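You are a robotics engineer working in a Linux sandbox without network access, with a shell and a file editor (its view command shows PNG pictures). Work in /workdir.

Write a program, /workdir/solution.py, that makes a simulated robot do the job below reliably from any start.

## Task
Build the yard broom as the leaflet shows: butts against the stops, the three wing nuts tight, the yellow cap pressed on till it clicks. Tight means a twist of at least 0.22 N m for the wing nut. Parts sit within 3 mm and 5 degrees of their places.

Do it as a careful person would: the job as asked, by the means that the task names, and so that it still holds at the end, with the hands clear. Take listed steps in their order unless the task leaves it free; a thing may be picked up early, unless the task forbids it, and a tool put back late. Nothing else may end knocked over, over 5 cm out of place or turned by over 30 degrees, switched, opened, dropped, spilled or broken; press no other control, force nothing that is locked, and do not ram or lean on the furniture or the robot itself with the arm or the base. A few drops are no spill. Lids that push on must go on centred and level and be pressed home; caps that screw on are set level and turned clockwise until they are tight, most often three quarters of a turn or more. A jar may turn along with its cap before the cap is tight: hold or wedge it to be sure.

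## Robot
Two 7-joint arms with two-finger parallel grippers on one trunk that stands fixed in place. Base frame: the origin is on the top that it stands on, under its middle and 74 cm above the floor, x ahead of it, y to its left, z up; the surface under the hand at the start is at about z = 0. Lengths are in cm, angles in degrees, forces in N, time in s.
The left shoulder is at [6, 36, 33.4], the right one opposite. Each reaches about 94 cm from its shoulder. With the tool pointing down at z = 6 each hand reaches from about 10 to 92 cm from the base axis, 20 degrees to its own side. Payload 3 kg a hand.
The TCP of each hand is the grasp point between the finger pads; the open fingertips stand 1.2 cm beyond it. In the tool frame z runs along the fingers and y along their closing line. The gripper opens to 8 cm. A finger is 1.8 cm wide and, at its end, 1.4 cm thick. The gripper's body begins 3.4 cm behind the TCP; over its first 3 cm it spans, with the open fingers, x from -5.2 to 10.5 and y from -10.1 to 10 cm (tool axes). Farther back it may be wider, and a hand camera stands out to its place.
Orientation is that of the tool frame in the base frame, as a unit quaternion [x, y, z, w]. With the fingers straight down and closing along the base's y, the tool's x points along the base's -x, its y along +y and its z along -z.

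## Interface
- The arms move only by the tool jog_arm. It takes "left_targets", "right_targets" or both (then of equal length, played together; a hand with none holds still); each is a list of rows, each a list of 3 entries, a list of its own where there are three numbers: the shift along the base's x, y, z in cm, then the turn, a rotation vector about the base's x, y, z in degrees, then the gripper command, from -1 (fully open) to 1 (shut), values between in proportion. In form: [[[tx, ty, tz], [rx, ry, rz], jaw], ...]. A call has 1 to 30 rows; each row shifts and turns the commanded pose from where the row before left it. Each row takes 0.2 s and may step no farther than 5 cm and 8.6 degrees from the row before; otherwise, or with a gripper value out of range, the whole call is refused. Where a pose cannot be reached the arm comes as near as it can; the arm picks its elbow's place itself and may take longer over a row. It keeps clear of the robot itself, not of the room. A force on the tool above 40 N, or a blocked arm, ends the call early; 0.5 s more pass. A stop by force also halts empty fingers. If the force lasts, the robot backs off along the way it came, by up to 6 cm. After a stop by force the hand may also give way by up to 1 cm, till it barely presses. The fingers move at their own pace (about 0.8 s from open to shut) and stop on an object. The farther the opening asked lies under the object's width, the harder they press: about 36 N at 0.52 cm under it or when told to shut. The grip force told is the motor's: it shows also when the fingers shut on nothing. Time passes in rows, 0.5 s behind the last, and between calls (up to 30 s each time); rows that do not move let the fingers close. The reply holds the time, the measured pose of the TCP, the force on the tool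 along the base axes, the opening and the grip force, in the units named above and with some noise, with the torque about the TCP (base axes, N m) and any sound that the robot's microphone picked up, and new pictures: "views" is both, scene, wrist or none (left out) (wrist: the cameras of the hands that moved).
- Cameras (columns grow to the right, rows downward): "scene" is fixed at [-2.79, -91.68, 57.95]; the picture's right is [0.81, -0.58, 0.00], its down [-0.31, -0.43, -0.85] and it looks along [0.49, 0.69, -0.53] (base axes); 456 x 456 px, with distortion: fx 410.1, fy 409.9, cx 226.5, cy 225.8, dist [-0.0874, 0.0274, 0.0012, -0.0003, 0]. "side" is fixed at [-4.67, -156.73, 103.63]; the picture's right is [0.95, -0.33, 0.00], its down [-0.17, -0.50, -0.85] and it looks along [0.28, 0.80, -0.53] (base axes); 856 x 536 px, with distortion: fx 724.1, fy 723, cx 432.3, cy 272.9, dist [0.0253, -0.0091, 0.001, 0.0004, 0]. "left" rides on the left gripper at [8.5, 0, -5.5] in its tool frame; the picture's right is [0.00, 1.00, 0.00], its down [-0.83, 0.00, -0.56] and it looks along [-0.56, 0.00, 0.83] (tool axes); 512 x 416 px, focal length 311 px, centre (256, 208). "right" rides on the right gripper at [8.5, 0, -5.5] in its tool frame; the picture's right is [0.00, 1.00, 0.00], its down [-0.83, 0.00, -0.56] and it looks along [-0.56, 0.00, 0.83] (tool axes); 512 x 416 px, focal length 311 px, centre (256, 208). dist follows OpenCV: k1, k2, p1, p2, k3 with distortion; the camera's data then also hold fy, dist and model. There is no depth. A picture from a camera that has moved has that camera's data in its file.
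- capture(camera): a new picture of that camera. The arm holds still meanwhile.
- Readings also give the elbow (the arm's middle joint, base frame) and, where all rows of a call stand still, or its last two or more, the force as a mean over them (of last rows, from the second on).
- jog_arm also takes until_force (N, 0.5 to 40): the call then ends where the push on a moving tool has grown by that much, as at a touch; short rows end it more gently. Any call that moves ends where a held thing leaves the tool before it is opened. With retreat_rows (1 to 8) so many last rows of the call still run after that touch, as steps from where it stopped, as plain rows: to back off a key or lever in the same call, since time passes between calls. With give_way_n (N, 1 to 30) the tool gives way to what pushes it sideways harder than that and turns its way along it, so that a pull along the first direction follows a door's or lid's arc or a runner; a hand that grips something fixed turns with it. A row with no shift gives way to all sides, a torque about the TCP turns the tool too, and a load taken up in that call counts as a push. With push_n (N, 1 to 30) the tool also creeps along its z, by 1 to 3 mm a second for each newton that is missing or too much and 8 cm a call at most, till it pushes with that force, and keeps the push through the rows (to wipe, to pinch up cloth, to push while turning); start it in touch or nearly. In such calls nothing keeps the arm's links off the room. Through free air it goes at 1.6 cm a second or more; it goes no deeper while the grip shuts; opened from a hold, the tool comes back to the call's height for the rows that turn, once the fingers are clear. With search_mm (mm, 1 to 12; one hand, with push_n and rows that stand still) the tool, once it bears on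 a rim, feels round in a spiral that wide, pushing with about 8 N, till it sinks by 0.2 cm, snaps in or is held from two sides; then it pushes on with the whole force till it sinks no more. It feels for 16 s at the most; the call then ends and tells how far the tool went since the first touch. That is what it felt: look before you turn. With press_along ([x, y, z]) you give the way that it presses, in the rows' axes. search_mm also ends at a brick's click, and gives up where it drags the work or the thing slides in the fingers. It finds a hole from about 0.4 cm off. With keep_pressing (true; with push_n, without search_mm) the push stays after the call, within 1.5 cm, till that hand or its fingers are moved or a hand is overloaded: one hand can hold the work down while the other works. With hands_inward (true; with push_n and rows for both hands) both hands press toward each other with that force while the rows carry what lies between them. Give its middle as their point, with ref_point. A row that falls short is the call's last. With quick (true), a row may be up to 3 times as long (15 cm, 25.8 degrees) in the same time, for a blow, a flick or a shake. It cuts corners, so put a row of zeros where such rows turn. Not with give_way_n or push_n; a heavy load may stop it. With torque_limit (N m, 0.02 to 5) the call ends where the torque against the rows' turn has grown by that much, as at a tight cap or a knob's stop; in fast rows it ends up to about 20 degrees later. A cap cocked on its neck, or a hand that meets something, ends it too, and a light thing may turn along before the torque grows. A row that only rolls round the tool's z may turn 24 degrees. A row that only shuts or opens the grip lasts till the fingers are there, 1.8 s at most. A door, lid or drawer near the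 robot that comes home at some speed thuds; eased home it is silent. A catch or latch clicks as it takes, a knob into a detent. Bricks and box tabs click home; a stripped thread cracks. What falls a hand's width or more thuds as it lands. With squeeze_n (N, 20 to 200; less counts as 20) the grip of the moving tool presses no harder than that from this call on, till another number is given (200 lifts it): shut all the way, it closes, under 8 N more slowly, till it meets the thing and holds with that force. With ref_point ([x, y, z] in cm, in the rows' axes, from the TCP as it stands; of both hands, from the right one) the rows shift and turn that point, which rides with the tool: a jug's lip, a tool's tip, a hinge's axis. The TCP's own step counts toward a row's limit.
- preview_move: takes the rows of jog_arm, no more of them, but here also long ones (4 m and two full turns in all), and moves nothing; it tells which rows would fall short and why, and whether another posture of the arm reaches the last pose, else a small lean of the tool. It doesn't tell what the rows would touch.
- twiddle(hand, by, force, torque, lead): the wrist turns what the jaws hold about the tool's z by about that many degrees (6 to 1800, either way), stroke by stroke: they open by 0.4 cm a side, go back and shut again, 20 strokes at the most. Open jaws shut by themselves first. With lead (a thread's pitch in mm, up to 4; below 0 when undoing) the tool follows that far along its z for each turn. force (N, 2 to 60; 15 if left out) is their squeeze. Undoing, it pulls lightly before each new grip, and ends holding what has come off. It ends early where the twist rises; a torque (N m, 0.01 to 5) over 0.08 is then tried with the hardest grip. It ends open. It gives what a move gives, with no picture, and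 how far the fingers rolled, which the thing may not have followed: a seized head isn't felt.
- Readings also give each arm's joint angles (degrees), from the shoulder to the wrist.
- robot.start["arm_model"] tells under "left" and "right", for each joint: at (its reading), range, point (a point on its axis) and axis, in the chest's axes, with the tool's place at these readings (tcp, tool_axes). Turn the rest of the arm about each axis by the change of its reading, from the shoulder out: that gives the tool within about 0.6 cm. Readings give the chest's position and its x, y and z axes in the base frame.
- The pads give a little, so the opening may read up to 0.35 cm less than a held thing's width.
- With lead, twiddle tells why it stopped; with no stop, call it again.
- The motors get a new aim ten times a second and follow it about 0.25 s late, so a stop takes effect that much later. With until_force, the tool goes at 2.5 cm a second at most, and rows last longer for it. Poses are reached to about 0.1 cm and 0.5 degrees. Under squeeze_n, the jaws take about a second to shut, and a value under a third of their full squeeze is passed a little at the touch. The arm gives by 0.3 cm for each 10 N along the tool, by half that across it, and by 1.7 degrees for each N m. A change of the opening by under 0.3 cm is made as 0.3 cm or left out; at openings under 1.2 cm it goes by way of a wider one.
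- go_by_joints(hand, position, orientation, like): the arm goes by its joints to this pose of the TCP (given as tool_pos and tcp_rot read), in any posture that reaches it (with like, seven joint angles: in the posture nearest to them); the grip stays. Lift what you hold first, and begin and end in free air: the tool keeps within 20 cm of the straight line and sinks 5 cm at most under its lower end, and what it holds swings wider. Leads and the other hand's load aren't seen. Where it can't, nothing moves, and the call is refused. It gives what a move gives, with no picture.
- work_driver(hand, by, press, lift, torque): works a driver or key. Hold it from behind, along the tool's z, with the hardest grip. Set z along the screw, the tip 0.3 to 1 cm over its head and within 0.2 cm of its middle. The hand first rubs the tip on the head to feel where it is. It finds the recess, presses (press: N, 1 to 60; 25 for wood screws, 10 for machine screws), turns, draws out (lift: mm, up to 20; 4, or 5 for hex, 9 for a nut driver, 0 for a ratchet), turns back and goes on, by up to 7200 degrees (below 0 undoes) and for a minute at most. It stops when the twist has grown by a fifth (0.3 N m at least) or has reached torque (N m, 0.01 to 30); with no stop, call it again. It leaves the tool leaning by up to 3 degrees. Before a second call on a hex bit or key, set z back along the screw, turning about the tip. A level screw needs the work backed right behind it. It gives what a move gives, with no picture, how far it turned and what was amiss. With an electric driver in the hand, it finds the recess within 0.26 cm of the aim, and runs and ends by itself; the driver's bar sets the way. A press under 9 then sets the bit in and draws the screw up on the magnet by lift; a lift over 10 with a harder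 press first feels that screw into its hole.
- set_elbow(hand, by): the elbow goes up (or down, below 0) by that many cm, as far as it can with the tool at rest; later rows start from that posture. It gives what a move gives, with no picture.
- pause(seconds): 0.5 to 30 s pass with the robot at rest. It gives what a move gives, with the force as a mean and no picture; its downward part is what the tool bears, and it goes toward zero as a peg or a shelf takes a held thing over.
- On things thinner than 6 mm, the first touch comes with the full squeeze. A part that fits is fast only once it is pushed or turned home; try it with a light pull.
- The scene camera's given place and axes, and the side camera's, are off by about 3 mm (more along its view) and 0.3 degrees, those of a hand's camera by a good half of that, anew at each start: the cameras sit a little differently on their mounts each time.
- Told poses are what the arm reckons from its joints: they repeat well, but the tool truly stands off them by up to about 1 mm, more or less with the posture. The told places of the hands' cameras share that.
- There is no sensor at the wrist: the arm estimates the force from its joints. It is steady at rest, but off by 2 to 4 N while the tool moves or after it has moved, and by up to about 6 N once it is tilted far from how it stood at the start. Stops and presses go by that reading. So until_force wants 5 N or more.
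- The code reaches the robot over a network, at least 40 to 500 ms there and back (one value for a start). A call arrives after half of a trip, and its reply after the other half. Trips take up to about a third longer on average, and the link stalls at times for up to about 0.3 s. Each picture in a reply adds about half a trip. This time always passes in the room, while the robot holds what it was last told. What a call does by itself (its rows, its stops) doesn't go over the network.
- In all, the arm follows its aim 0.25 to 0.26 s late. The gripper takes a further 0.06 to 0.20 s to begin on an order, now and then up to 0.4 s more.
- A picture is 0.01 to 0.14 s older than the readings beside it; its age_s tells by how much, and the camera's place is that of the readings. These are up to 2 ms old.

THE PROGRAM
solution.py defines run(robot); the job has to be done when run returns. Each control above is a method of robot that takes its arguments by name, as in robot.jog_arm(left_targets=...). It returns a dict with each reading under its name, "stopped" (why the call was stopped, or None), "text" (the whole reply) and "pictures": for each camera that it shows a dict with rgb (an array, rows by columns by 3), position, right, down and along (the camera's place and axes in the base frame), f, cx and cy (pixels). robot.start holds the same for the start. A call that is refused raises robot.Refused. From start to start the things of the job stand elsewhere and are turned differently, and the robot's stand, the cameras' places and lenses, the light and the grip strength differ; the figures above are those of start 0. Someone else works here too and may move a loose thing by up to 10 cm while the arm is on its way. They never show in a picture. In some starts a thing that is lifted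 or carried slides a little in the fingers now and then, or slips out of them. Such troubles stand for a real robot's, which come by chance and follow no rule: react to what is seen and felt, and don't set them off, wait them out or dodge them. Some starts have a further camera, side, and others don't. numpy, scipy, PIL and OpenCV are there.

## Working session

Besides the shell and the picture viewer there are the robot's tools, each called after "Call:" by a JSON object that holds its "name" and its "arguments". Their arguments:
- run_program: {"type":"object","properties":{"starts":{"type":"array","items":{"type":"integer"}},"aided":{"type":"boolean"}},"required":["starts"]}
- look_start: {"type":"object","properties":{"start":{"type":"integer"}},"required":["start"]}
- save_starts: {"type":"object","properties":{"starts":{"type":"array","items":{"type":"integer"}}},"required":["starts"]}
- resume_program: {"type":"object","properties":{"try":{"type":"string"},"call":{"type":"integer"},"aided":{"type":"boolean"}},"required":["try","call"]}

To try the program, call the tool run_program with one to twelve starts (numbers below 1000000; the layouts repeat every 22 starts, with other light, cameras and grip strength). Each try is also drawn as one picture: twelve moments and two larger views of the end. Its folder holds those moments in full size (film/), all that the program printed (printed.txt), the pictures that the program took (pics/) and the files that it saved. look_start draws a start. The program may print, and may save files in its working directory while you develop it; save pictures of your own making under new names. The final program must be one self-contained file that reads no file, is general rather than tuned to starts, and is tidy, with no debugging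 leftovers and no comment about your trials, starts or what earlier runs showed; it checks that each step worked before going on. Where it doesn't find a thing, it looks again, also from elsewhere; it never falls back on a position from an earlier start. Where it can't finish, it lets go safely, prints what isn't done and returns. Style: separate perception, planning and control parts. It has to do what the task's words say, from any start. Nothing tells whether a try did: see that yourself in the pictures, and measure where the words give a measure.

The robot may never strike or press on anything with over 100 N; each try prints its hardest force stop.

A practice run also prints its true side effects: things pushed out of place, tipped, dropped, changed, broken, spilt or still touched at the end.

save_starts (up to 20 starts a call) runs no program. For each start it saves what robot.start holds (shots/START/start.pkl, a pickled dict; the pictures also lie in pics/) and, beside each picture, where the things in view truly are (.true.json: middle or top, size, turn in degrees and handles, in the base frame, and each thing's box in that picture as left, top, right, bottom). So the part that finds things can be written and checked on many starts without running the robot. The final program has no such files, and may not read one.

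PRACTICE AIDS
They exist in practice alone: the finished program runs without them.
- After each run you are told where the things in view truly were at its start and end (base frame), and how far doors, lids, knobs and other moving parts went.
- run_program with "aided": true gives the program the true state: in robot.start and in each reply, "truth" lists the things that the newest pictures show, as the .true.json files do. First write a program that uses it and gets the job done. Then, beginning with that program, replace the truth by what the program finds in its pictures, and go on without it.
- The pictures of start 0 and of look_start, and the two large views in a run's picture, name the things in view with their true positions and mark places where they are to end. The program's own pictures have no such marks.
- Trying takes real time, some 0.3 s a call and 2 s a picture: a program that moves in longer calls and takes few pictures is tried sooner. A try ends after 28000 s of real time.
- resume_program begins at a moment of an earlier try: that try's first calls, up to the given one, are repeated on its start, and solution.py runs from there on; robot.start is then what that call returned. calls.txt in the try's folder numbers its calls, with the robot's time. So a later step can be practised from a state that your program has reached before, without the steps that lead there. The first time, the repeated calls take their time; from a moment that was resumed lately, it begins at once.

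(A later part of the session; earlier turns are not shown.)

```bash
cd /workdir && ls src dev && wc -l src/*
```

```text
dev:
__pycache__
ba.py
ba2.py
ba3.py
ba4.py
ba5.py
ba_shell.py
corr0.pkl
e1.py
e10.py
e2.py
e3.py
e4.py
e5.py
e6.py
e7.py
e8.py
e9.py
ed.py
explib.py
full.py
hooks.py
last.py
lg.sh
mosaic.py
prog.py
refits.py
show.py
stock.py
t.py
tl.py
tr.py
vis.py
x1.py
x2.py

src:
p00_head.py
p10_shapes.py
p20_view.py
p30_find.py
p40_plan.py
p50_control.py
p60_handle.py
p70_job.py
    89 src/p00_head.py
   206 src/p10_shapes.py
   239 src/p20_view.py
   354 src/p30_find.py
   922 src/p40_plan.py
   156 src/p50_control.py
   257 src/p60_handle.py
   360 src/p70_job.py
  2583 total
```

```bash
cd /workdir && cat src/p00*.py src/p10*.py
```

```text
"""Build the yard broom of the leaflet with two arms and their hand cameras.

Lengths are in cm, angles in degrees, forces in N. The file has five parts: the
shapes of the things, perception, planning, control, and the steps of the job.
"""
import contextlib
import copy
import functools
import itertools
from collections import namedtuple

import cv2
import numpy as np
from scipy import ndimage
from scipy.spatial.transform import Rotation

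EX, EY, EZ = np.eye(3)


class Trouble(Exception):
    """A step did not work out; the message tells what was seen or felt."""


class NoWay(Trouble):
    """A hand cannot get to where it was sent, and has not set out."""


def unit(v):
    v = np.asarray(v, float)
    return v / np.maximum(np.linalg.norm(v, axis=-1, keepdims=True), 1e-12)


def wrap(angle, period=360.0):
    return (angle + period / 2) % period - period / 2


def heading(v):
    return float(np.degrees(np.arctan2(v[1], v[0])))


def level(yaw):
    """The level unit vector with this heading."""
    return np.array([np.cos(np.radians(yaw)), np.sin(np.radians(yaw)), 0.0])


def turn(vector):
    """Rotation matrix of a rotation vector in degrees."""
    return cv2.Rodrigues(np.radians(np.asarray(vector, float)))[0]


def turn_vector(matrix):
    return np.degrees(Rotation.from_matrix(matrix).as_rotvec())


class Pose:
    """A rigid motion: rotation matrix R, then shift p."""

    def __init__(self, p=(0, 0, 0), R=None):
        self.p = np.array(p, float)
        self.R = np.eye(3) if R is None else np.array(R, float)

    @staticmethod
    def flat(x, y, z, yaw):
        return Pose((x, y, z), turn(yaw * EZ))

    @property
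    def yaw(self):
        return heading(self.R[:, 0])

    def __call__(self, points):
        return np.asarray(points, float) @ self.R.T + self.p

    def __matmul__(self, other):
        return Pose(self(other.p), self.R @ other.R)

    def inv(self):
        return Pose(-self.R.T @ self.p, self.R.T)

    def shifted(self, shift):
        return Pose(self.p + shift, self.R)

    def varied(self, change):
        """The pose after a shift change[:3] and a turn change[3:], both in its own axes."""
        return self @ Pose(change[:3], turn(change[3:6]))


def tool_pose(p, yaw=0.0, pitch=0.0, roll=0.0):
    """Fingers down, the camera looking along yaw; pitch > 0 points the fingers that way too."""
    return Pose(p, turn(yaw * EZ) @ turn(-pitch * EY) @ turn(roll * EX) @ np.diag([-1.0, 1.0, -1.0]))


# ======================================================================================
# Shapes of the things. Each is a function of the eye's place, in the thing's own axes,
# and lists the edges that show from there. The named cue is stronger on an edge's left.
# ======================================================================================

Edge = namedtuple("Edge", "points tangents cue")

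# Shell and cover: origin on the underside, x toward the handle.
OUTLINE = np.array([(-7.4, -12), (0.95, -12), (7.4, -2.33), (7.4, 2.33), (0.95, 12), (-7.4, 12)])
STUDS = np.array([(-3.915, 10.61, 0), (-3.915, -10.61, 0), (4.195, 0, 0)])
SHELL_FLOOR, STUD_TOP, THREAD_START, STUD_RADIUS, HOLE_RADIUS = 0.6, 4.8, 4.05, 0.3, 0.35
FAN_CENTRE, FAN_STEP, STOP_RADIUS, STOP_THICK, STOP_TOP = 52.9, 2.37, 53.28, 0.53, 2.19
COVER_THICK, KNOB_X, KNOB_WIDTH, KNOB_TOP = 0.6, -3.915, 2.0, 2.2
# Clamp bar: origin on its top face, y along it. The tray's origin is its middle, x toward the bar.
BAR_HALF, BAR_THICK, BAR_ON_TRAY = (1.3, 11.8), 0.3, (2.94, 0.0, 2.3)
TRAY_HALF, TRAY_TOP = (4.8, 13.5), 0.8
WASHERS_ON_TRAY = [(-2.7, y, 1.9) for y in (1.5, 6.5, 11.5)]
WASHER_RADIUS, WASHER_THICK = 1.08, 0.2
# Bundle, handle, grip and cap: x along the axis, from the butt, the thick end or the mouth.
BUNDLE_LENGTH, BUTT_RADIUS, TIP_RADIUS, TIE, TIE_RADIUS = 35.0, 0.9, 1.5, (9.5, 11.3), 1.1
HANDLE_LENGTH, HANDLE_STEP, HANDLE_RADIUS, SPIGOT_RADIUS, HANDLE_HOLE = 33.0, 20.0, 1.2, 1.0, 3.1
GRIP_LENGTH, GRIP_RADIUS = 11.0, 1.47
CAP_BODY, CAP_LENGTH, CAP_RADIUS, CAP_DEPTH = 2.3, 4.3, 1.4, 2.0
# Wing nut: origin on its underside, z along the thread, the wings along x.
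BOSS_RADIUS, BOSS_HEIGHT, WING_HALF = 0.7, 0.9, 0.14
WING = np.array([(0.7, 0.3), (1.12, 0.5), (1.7, 1.3), (1.65, 1.7), (1.45, 1.9), (1.2, 1.88), (0.87, 1.74),
                 (0.56, 0.9)])
# The leaflet's board: origin at the middle of its foot, x away from the reader.
LEAFLET_HALF, LEAFLET_LEAN = 21.0, 58.0


def line(a, b, count, cue, margin=0.07):
    a, b = np.array(a, float), np.array(b, float)
    share = np.linspace(margin, 1 - margin, count)[:, None]
    return Edge(a + share * (b - a), np.tile(unit(b - a), (count, 1)), cue)


def arc(centre, radius, count, cue, start=0.0, end=360.0, e1=EX, e2=EY):
    angle = np.radians(start + (np.arange(count) + 0.5) / count * (end - start))[:, None]
    spoke = np.cos(angle) * e1 + np.sin(angle) * e2
    tangent = np.sign(end - start) * (np.cos(angle) * e2 - np.sin(angle) * e1)
    return Edge(np.asarray(centre) + radius * spoke, tangent, cue)


def polygon(corners, z, spacing, cue):
    """The sides of a level polygon whose corners run anticlockwise."""
    return [line((*a, z), (*b, z), max(3, int(np.linalg.norm(b - a) / spacing)), cue)
            for a, b in zip(corners, np.roll(corners, -1, axis=0))]


def rectangle(half_x, half_y, centre=(0, 0)):
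    return np.array([(-1, -1), (1, -1), (1, 1), (-1, 1)]) * (half_x, half_y) + centre


def eye_axes(a, axis, eye):
    """Across the axis: the direction to the eye, the one at right angles, and the distance."""
    toward = eye - a - axis * ((eye - a) @ axis)
    return unit(toward), np.cross(axis, unit(toward)), np.linalg.norm(toward)


def flanks(a, b, radius_a, radius_b, eye, count, cue):
    """The two outlines of a round rod from a to b."""
    a, b = np.array(a, float), np.array(b, float)
    near, side, distance = eye_axes(a, unit(b - a), eye)
    lean = min(radius_a / max(distance, 1e-6), 0.95)
    right, left = (lean * near + sign * np.sqrt(1 - lean ** 2) * side for sign in (1, -1))
    return [line(a + radius_a * right, b + radius_b * right, count, cue),
            line(b + radius_b * left, a + radius_a * left, count, cue)]


def rod_end(centre, outward, radius, eye, count, cue, spread=60.0):
    """The part of a rod's end that stands against the background."""
    centre = np.array(centre, float)
    near, side, _ = eye_axes(centre, outward, eye)
    if (eye - centre) @ outward > 0:
        return arc(centre, radius, count, cue, -spread, spread, -near, -side)
    return arc(centre, radius, count, cue, spread, -spread, near, side)


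def stud_edges(eye, foot):
    edges = []
    for stud in STUDS:
        edges += flanks(stud + foot * EZ, stud + (STUD_TOP - 0.1) * EZ, STUD_RADIUS, STUD_RADIUS,
                        eye, 5, "any")
        edges.append(arc(stud + STUD_TOP * EZ, 0.2, 8, "any"))
    return edges


def stud_shape(eye):
    """The end of one stud, from its top: its grey is warmer than the blue of the cover."""
    return (flanks(-1.1 * EZ, -0.1 * EZ, STUD_RADIUS, STUD_RADIUS, eye, 5, "warm")
            + [rod_end(-0.1 * EZ, EZ, STUD_RADIUS, eye, 12, "warm", 85)])


def ring_shape(eye):
    """The rim of a washer that lies on the cover."""
    return [arc((0, 0, 0), WASHER_RADIUS, 36, "blue", 360, 0)]


def shell_shape(eye):
    edges = polygon(OUTLINE, SHELL_FLOOR, 0.6, "blue")
    for radius in (STOP_RADIUS, STOP_RADIUS - STOP_THICK):
        edges.append(arc((FAN_CENTRE, 0, STOP_TOP), radius, 24, "any", 171, 189))
    for y in (-1.67, -1.29, 1.29, 1.67):
        edges.append(line((1.25, y, 1.88), (7.17, y, 1.88), 8, "any"))
    return edges + stud_edges(eye, 3.0)


def cover_shape(eye):
    holes = [arc(stud + COVER_THICK * EZ, HOLE_RADIUS, 12, "dark") for stud in STUDS]
    return polygon(OUTLINE, COVER_THICK, 0.6, "blue") + holes


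def bar_shape(eye):
    holes = [arc((0, stud[1], 0), HOLE_RADIUS, 16, "any") for stud in STUDS[:2]]
    return polygon(rectangle(*BAR_HALF), 0.0, 0.35, "any") + holes


def tray_shape(eye):
    """The three sides that the bar does not hide, and the bar."""
    sides = polygon(rectangle(*TRAY_HALF), TRAY_TOP, 0.4, "warm")
    return sides[:1] + sides[2:] + polygon(rectangle(*BAR_HALF, BAR_ON_TRAY[:2]), BAR_ON_TRAY[2], 0.8, "any")


def washer_shape(eye):
    return [arc(-0.05 * EZ, WASHER_RADIUS, 36, "any"), arc((0, 0, 0), 0.33, 16, "any")]


def bundle_shape(eye):
    """From close by, the stripes of the sticks drown all but the tie. Its ends are less exact than the butt."""
    start, end = TIE[0] * EX, TIE[1] * EX
    close = np.hypot(eye[1], eye[2]) < 8.0
    tie = (flanks(start, end, TIE_RADIUS, TIE_RADIUS, eye, 12 if close else 4, "green")
           + [rod_end(centre, outward, 1.0, eye, 12 if close else 3, "green", 45)
              for centre, outward in ((start, -EX), (end, EX))])
    if close:
        return tie
    return (tie + flanks((0, 0, 0), start, BUTT_RADIUS, BUTT_RADIUS, eye, 16, "warm")
            + flanks(end, BUNDLE_LENGTH * EX, BUTT_RADIUS, TIP_RADIUS - 0.05, eye, 30, "warm")
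            + [rod_end((0, 0, 0), -EX, BUTT_RADIUS, eye, 20, "warm")])


def handle_shape(eye):
    step, end = HANDLE_STEP * EX, HANDLE_LENGTH * EX
    return (flanks((0, 0, 0), step, HANDLE_RADIUS, HANDLE_RADIUS, eye, 36, "warm")
            + flanks(step, end, SPIGOT_RADIUS, SPIGOT_RADIUS, eye, 24, "warm")
            + [rod_end((0, 0, 0), -EX, HANDLE_RADIUS, eye, 8, "warm"),
               rod_end(end, EX, SPIGOT_RADIUS, eye, 8, "warm"),
               arc((HANDLE_HOLE, 0, HANDLE_RADIUS - 0.02), HOLE_RADIUS, 20, "dark")])


def spigot_shape(eye):
    """The end of the handle, which the grip leaves bare."""
    start, end = (HANDLE_LENGTH - CAP_DEPTH + 0.2) * EX, HANDLE_LENGTH * EX
    return flanks(start, end, SPIGOT_RADIUS, SPIGOT_RADIUS, eye, 14, "warm") + [rod_end(end, EX, SPIGOT_RADIUS, eye, 14, "warm")]


def grip_shape(eye):
    end = GRIP_LENGTH * EX
    return (flanks((0, 0, 0), end, GRIP_RADIUS, GRIP_RADIUS, eye, 24, "dark")
            + [rod_end((0, 0, 0), -EX, GRIP_RADIUS, eye, 12, "dark", 70),
               rod_end(end, EX, GRIP_RADIUS, eye, 12, "dark", 70)])


def cap_shape(eye):
    end = CAP_BODY * EX
    shoulder = rod_end(end, EX, CAP_RADIUS, eye, 12, "yellow", 85)
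    beside_loop = np.r_[0:4, 8:12]
    return (flanks((0, 0, 0), end, CAP_RADIUS, CAP_RADIUS, eye, 10, "yellow")
            + [rod_end((0, 0, 0), -EX, CAP_RADIUS, eye, 16, "yellow", 75),
               Edge(shoulder.points[beside_loop], shoulder.tangents[beside_loop], "yellow")])


def nut_shape(eye):
    top = BOSS_HEIGHT * EZ
    edges = flanks((0, 0, 0), top, BOSS_RADIUS, BOSS_RADIUS, eye, 4, "any")
    edges.append(rod_end((0, 0, 0), -EZ, BOSS_RADIUS, eye, 8, "any"))
    if unit(eye)[2] > 0.4:
        edges += [arc(top, BOSS_RADIUS, 20, "any"), arc(top, 0.36, 12, "any")]
    else:
        edges.append(rod_end(top, EZ, BOSS_RADIUS, eye, 6, "any", 45))
    for side in (1, -1):
        for (xa, za), (xb, zb) in zip(WING, WING[1:]):
            count = max(1, int(np.hypot(xb - xa, zb - za) / 0.16))
            rim_shows = unit(eye) @ unit((side * (zb - za), 0, xa - xb)) > 0.45
            for y in (WING_HALF, -WING_HALF) if rim_shows else (np.copysign(WING_HALF, eye[1]),):
                edges.append(line((side * xa, y, za), (side * xb, y, zb), count, "any", 0.5 / count))
    return edges


def leaflet_shape(eye):
    foot, up = LEAFLET_HALF * EY, 12.0 * (turn(-LEAFLET_LEAN * EY) @ EX)
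    return [line(foot, -foot, 40, "light"), line(-foot, up - foot, 14, "light"),
            line(up + foot, foot, 14, "light")]


def pads_shape(opening):
    """The black finger pads as the hand's own camera sees them, in the tool's axes."""
    sides = [((0.85, 0.1, 0.942), (0.85, 0.8, 0.942), 8), ((0.896, 0.94, 0.8), (0.896, 0.94, -0.45), 14),
             ((0.55, 0.842, -0.56), (-0.65, 0.842, -0.56), 10),
             ((-0.85, 0.75, -0.592), (-0.85, 0.15, -0.592), 8), ((-0.85, 0.006, -0.5), (-0.85, 0.006, -0.05), 6)]
    out, mirror = opening / 2 * EY, np.array([1, -1, 1])
    return ([line(b + out, a + out, count, "dark") for a, b, count in sides]
            + [line((a + out) * mirror, (b + out) * mirror, count, "dark") for a, b, count in sides])
```

```bash
cd /workdir && cat src/p20*.py
```

```text
# ======================================================================================
# Perception
# ======================================================================================

CAMERA_MOUNT = Pose((8.5, 0, -5.5), turn(-34.2 * EY) @ turn(90 * EZ))

Fit = namedtuple("Fit", "pose share ends")


class Camera:
    """What is known of one hand camera: how it sits off its told place, and its colour cast."""

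    def __init__(self):
        self.offset = Pose()
        self.gains = np.ones(3, np.float32)


class View:
    """One picture of a hand camera, with the poses of the camera and of its tool."""

    def __init__(self, picture, camera, opening):
        u, _, vt = np.linalg.svd(np.column_stack([picture[k] for k in ("right", "down", "along")]))
        told = Pose(picture["position"], u @ vt)
        self.tool = told @ CAMERA_MOUNT.inv()
        self.eye = told @ camera.offset
        self.rgb = np.asarray(picture["rgb"], np.float32) * camera.gains
        self.focal = picture["f"]
        self.centre = np.array([picture["cx"], picture["cy"]]) - 0.5
        self.opening = opening
        self.clear = np.ones(self.rgb.shape[:2], np.uint8)
        self._cues = {}
        self._hide_fingers()

    def _hide_fingers(self):
        rings = [(1.0, 0.95, -0.06, 1.5), (-0.65, 1.0, -0.06, 1.6), (-0.65, 1.0, 0.7, 1.6), (-4.0, 1.3, 0.2, 3.0)]
        for side in (1, -1):
            for pair in (rings[:2], rings[2:]):
                self.hide(self.tool([(sx * half, side * (self.opening / 2 + y), z)
                                     for z, half, *ys in pair for y in ys for sx in (1, -1)]))

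    def outline(self, corners):
        """The pixels that the convex body with these corners covers."""
        hull = cv2.convexHull(np.clip(self.project(corners) * 8, -30000, 30000).astype(np.int32))
        return cv2.fillConvexPoly(np.zeros_like(self.clear), hull, 1, shift=3)

    def hide(self, corners):
        """Leave out of account whatever lies behind the body with these corners."""
        self.clear &= 1 - cv2.dilate(self.outline(corners), np.ones((5, 5)))

    def project(self, points):
        local = (np.asarray(points, float) - self.eye.p) @ self.eye.R
        return local[..., :2] / np.maximum(local[..., 2:], 0.05) * self.focal + self.centre

    def on_level(self, pixels, z):
        """Where the rays of these pixels meet the height z."""
        flat = (np.asarray(pixels, float) - self.centre) / self.focal
        rays = np.concatenate([flat, np.ones_like(flat[..., :1])], -1) @ self.eye.R.T
        return self.eye.p + rays * (z - self.eye.p[2]) / np.minimum(rays[..., 2:], -1e-3)

    def sample(self, image, pixels, mode=cv2.INTER_LINEAR):
        shape = pixels.shape[:-1]
        flat = np.clip(pixels, -1e4, 1e4).astype(np.float32).reshape(-1, 2)
        grid = np.concatenate([flat, np.zeros((-len(flat) % 1024, 2), np.float32)]).reshape(-1, 1024, 2)
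        values = cv2.remap(image, grid, None, mode, borderMode=cv2.BORDER_REPLICATE)
        return values.reshape(-1, *image.shape[2:])[:len(flat)].reshape(*shape, *image.shape[2:])

    def shows(self, pixels, border=3):
        far = np.array(self.clear.shape[::-1]) - 1 - border
        inside = np.all((pixels >= border) & (pixels <= far), axis=-1)
        return inside & (self.sample(self.clear, pixels, cv2.INTER_NEAREST) > 0)

    def cue(self, name):
        """The picture as one number a pixel (three for "any") that marks a kind of surface."""
        if name not in self._cues:
            red, green, blue = np.moveaxis(self.rgb, -1, 0)
            self._cues[name] = np.ascontiguousarray({
                "any": lambda: self.rgb * 0.58,
                "light": lambda: self.rgb.mean(-1),
                "dark": lambda: -self.rgb.mean(-1),
                "blue": lambda: blue - red,
                "warm": lambda: 90 * np.log((red + 20) / (blue + 20)),
                "green": lambda: 1.5 * green - red - 0.5 * blue,
                "yellow": lambda: (red + green) / 2 - blue,
            }[name](), np.float32)
        return self._cues[name]

    def mask(self, colour):
        """The pixels that have the colour of a kind of thing."""
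        if "mask " + colour not in self._cues:
            red, green, blue = np.moveaxis(np.log(cv2.GaussianBlur(self.rgb, (0, 0), 0.8) + 6), -1, 0)
            self._cues["mask " + colour] = (self.clear & {
                "blue": lambda: blue - red > 0.5,
                "green": lambda: (green - red > 0.15) & (green - blue > 0.3),
                "yellow": lambda: (green - blue > 0.72) & (red - green < 0.33) & (red - green > -0.1),
                "warm": lambda: (red - blue > 0.17) & (red - green > 0.02),
                "brown": lambda: (red - blue > 0.42) & (red - green > 0.23),
                "plain": lambda: red - blue < 0.17,
                "pale": lambda: (np.abs(red - blue) < 0.17) & (green > np.median(green) + 0.2),
                "dusky": lambda: (np.abs(red - blue + 0.15) < 0.4) & (green < np.percentile(green, 70) - 0.45),
                "black": lambda: (np.abs(red - blue) < 0.5) & (green < np.percentile(green, 70) - 0.75),
            }[colour]()).astype(np.uint8)
        return self._cues["mask " + colour]


def gather(edges):
    """One array each for the points, the tangents and the cues of a list of edges."""
    return (np.vstack([e.points for e in edges]), np.vstack([e.tangents for e in edges]),
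            np.concatenate([[e.cue] * len(e.points) for e in edges]))


def image_normals(view, points, tangents):
    """The pixels of edge points, and the unit normals there that point to the cue's side."""
    pixels = view.project(points)
    along = unit(view.project(points + 0.01 * tangents) - pixels)
    return pixels, along[..., ::-1] * (1, -1)


def edge_offsets(view, pixels, normals, cue, reach):
    """How far along its normal each point's edge lies in the picture, and how strong it is."""
    steps = np.arange(-reach - 2.0, reach + 2.01, 0.5)
    spots = (pixels[:, None, None] + steps[:, None, None] * normals[:, None, None]
             + np.array([-1.0, 0, 1])[:, None] * (normals[:, ::-1] * (1, -1))[:, None, None])
    profile = view.sample(view.cue(cue), spots, cv2.INTER_CUBIC).mean(2)
    slope = 2 * ndimage.gaussian_filter1d(profile, 1.5, axis=1, order=1)
    if slope.ndim == 3:
        slope = np.linalg.norm(slope, axis=-1)
    before, here, after = slope[:, :-2], slope[:, 1:-1], slope[:, 2:]
    peaks = np.where((here >= before) & (here > after), here, 0) * np.exp(-0.7 * (steps[1:-1] / reach) ** 2)
    row, best = np.arange(len(pixels)), np.argmax(peaks, 1)
    before, here, after = before[row, best], here[row, best], after[row, best]
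    fine = 0.25 * (before - after) / np.minimum(before - 2 * here + after, -1e-6)
    return steps[best + 1] + np.clip(fine, -0.5, 0.5), np.where(peaks[row, best] > 0, here, 0)


def match_edges(shape, pose, view, reach):
    """Per edge point that shows: its offset, its strength, and the offset's gain per change of pose."""
    points, tangents, cues = gather(shape(pose.inv()(view.eye.p)))
    pixels, normals = image_normals(view, pose(points), tangents @ pose.R.T)
    keep = view.shows(pixels)
    points, cues, pixels, normals = points[keep], cues[keep], pixels[keep], normals[keep]
    offsets, strengths = np.zeros((2, len(points)))
    for cue in set(cues):
        mine = cues == cue
        offsets[mine], strengths[mine] = edge_offsets(view, pixels[mine], normals[mine], cue, reach)
    local = (pose(points) - view.eye.p) @ view.eye.R
    slant = -np.sum(normals * local[:, :2], 1) / local[:, 2]
    per_shift = (np.column_stack([normals, slant]) * view.focal / local[:, 2:]) @ view.eye.R.T @ pose.R
    return offsets, strengths, np.hstack([per_shift, np.radians(np.cross(points, per_shift))])


def fit_pose(shape, guess, views, slack, reaches=(8, 5, 3, 2, 1.5), axes=None):
    """Move a shape from a guessed pose till its edges lie on those of the pictures.

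    slack tells how far it may stray along and about the x, y and z of axes (its own, if
    none are given). The fit also tells what share of the edges was met: of all, and of those
    that fix the shape along its x.
    """
    axes = guess if axes is None else axes
    held = axes.inv() @ guess
    lever = np.cross(np.eye(3), held.p).T * np.pi / 180
    basis = np.block([[held.R.T, held.R.T @ lever], [np.zeros((3, 3)), held.R.T]]) * np.asarray(slack, float)
    state, pose = np.zeros(6), guess
    for reach in reaches:
        offsets, strengths, gains = map(np.concatenate, zip(*(match_edges(shape, pose, v, reach) for v in views)))
        if len(offsets) < 8:
            return Fit(pose, 0.0, 0.0)
        crosswise = np.abs(gains[:, 0]) > np.abs(gains[:, 1])
        trust, gains, step = np.clip((strengths - 1.5) / 4, 0, 1), gains @ basis, np.zeros(6)
        for scale in reach * np.array([1.0, 0.6, 0.4, 0.3, 0.25, 0.25]):
            weights = trust / (1 + ((offsets - gains @ step) / scale) ** 2) ** 2
            step = np.linalg.solve(gains.T * weights @ gains + np.eye(6), gains.T @ (weights * offsets) - state)
        state += step
        pose = axes.varied(state * slack) @ held
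    met = (np.abs(offsets - gains @ step) < 1.0) & (strengths > 2.5)
    return Fit(pose, float(met.mean()), float(met[crosswise].mean()) if crosswise.sum() > 3 else 0.3)


def edge_scores(shape, pose, view, shifts, blur):
    """How well a shape's edges are met (0 to 1) for each of many small shifts of one pose."""
    points, tangents, cues = gather(shape(pose.inv()(view.eye.p)))
    pixels, normals = image_normals(view, pose(points), tangents @ pose.R.T)
    pixels = view.project(pose(points) + np.asarray(shifts)[:, None])
    votes = np.zeros(pixels.shape[:2])
    for cue in set(cues):
        mine = cues == cue
        slopes = view.sample(gradient(view, "light" if cue == "any" else cue, blur), pixels[:, mine])
        across = np.sum(slopes * normals[mine], -1) / np.sqrt(np.sum(slopes ** 2, -1) + (5.0 / blur) ** 2)
        votes[:, mine] = 1.5 * across ** 2 - 0.5 if cue == "any" else across * np.abs(across)
    shown = view.shows(pixels)
    return (votes * shown).sum(1) / np.maximum(shown.sum(1), 0.6 * len(points))


def gradient(view, cue, blur):
    key = f"slope {cue} {blur}"
    if key not in view._cues:
        smooth = cv2.GaussianBlur(view.cue(cue), (0, 0), blur)
        view._cues[key] = np.dstack([cv2.Scharr(smooth, -1, 1, 0), cv2.Scharr(smooth, -1, 0, 1)]) / 32
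    return view._cues[key]


def level_shifts(span, step):
    ticks = np.arange(-int(span / step), int(span / step) + 1) * step
    return np.array([(x, y, 0) for x in ticks for y in ticks])


def search_pose(shape, poses, views, shifts, blur=1.5, keep=1):
    """The best few of all these poses under all these shifts."""
    found = []
    for pose in poses:
        scores = sum(edge_scores(shape, pose, view, shifts, blur) for view in views)
        found.append((scores.max(), pose.shifted(shifts[np.argmax(scores)])))
    return [pose for _, pose in sorted(found, key=lambda item: -item[0])[:keep]]


def best_fit(shape, guesses, views, slack, **options):
    return max((fit_pose(shape, guess, views, slack, **options) for guess in guesses), key=lambda fit: fit.share)


def calibrate(camera, pictures, opening):
    """Take a camera's colour cast from the grey table, and its place from the finger pads."""
    camera.offset, camera.gains = Pose(), np.ones(3, np.float32)
    views = [View(picture, camera, opening) for picture in pictures]
    pixels = np.vstack([view.rgb[view.clear > 0][::7] for view in views]) + 1
    tint = np.median(pixels / pixels.mean(1, keepdims=True), axis=0)
    camera.gains = (1 / tint).astype(np.float32)
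    for view in views:
        view.eye = Pose()
        view.clear[:] = 1
    pads = lambda eye: pads_shape(opening)
    shifts, fits = level_shifts(0.64, 0.04), []
    for depth in (-0.5, -0.25, 0.0, 0.25, 0.5):
        tool, = search_pose(pads, [CAMERA_MOUNT.inv().shifted(depth * EZ)], views, shifts, 2.5)
        fits.append(fit_pose(pads, tool, views, (0.3, 0.3, 0.3, 0, 0, 0.2), (6, 4, 3, 2, 1.5, 1.5), Pose(tool.p)))
    best = max(fits, key=lambda fit: fit.share)
    if best.share > 0.5:
        camera.offset = CAMERA_MOUNT.inv() @ best.pose.inv()
    return best.share
```

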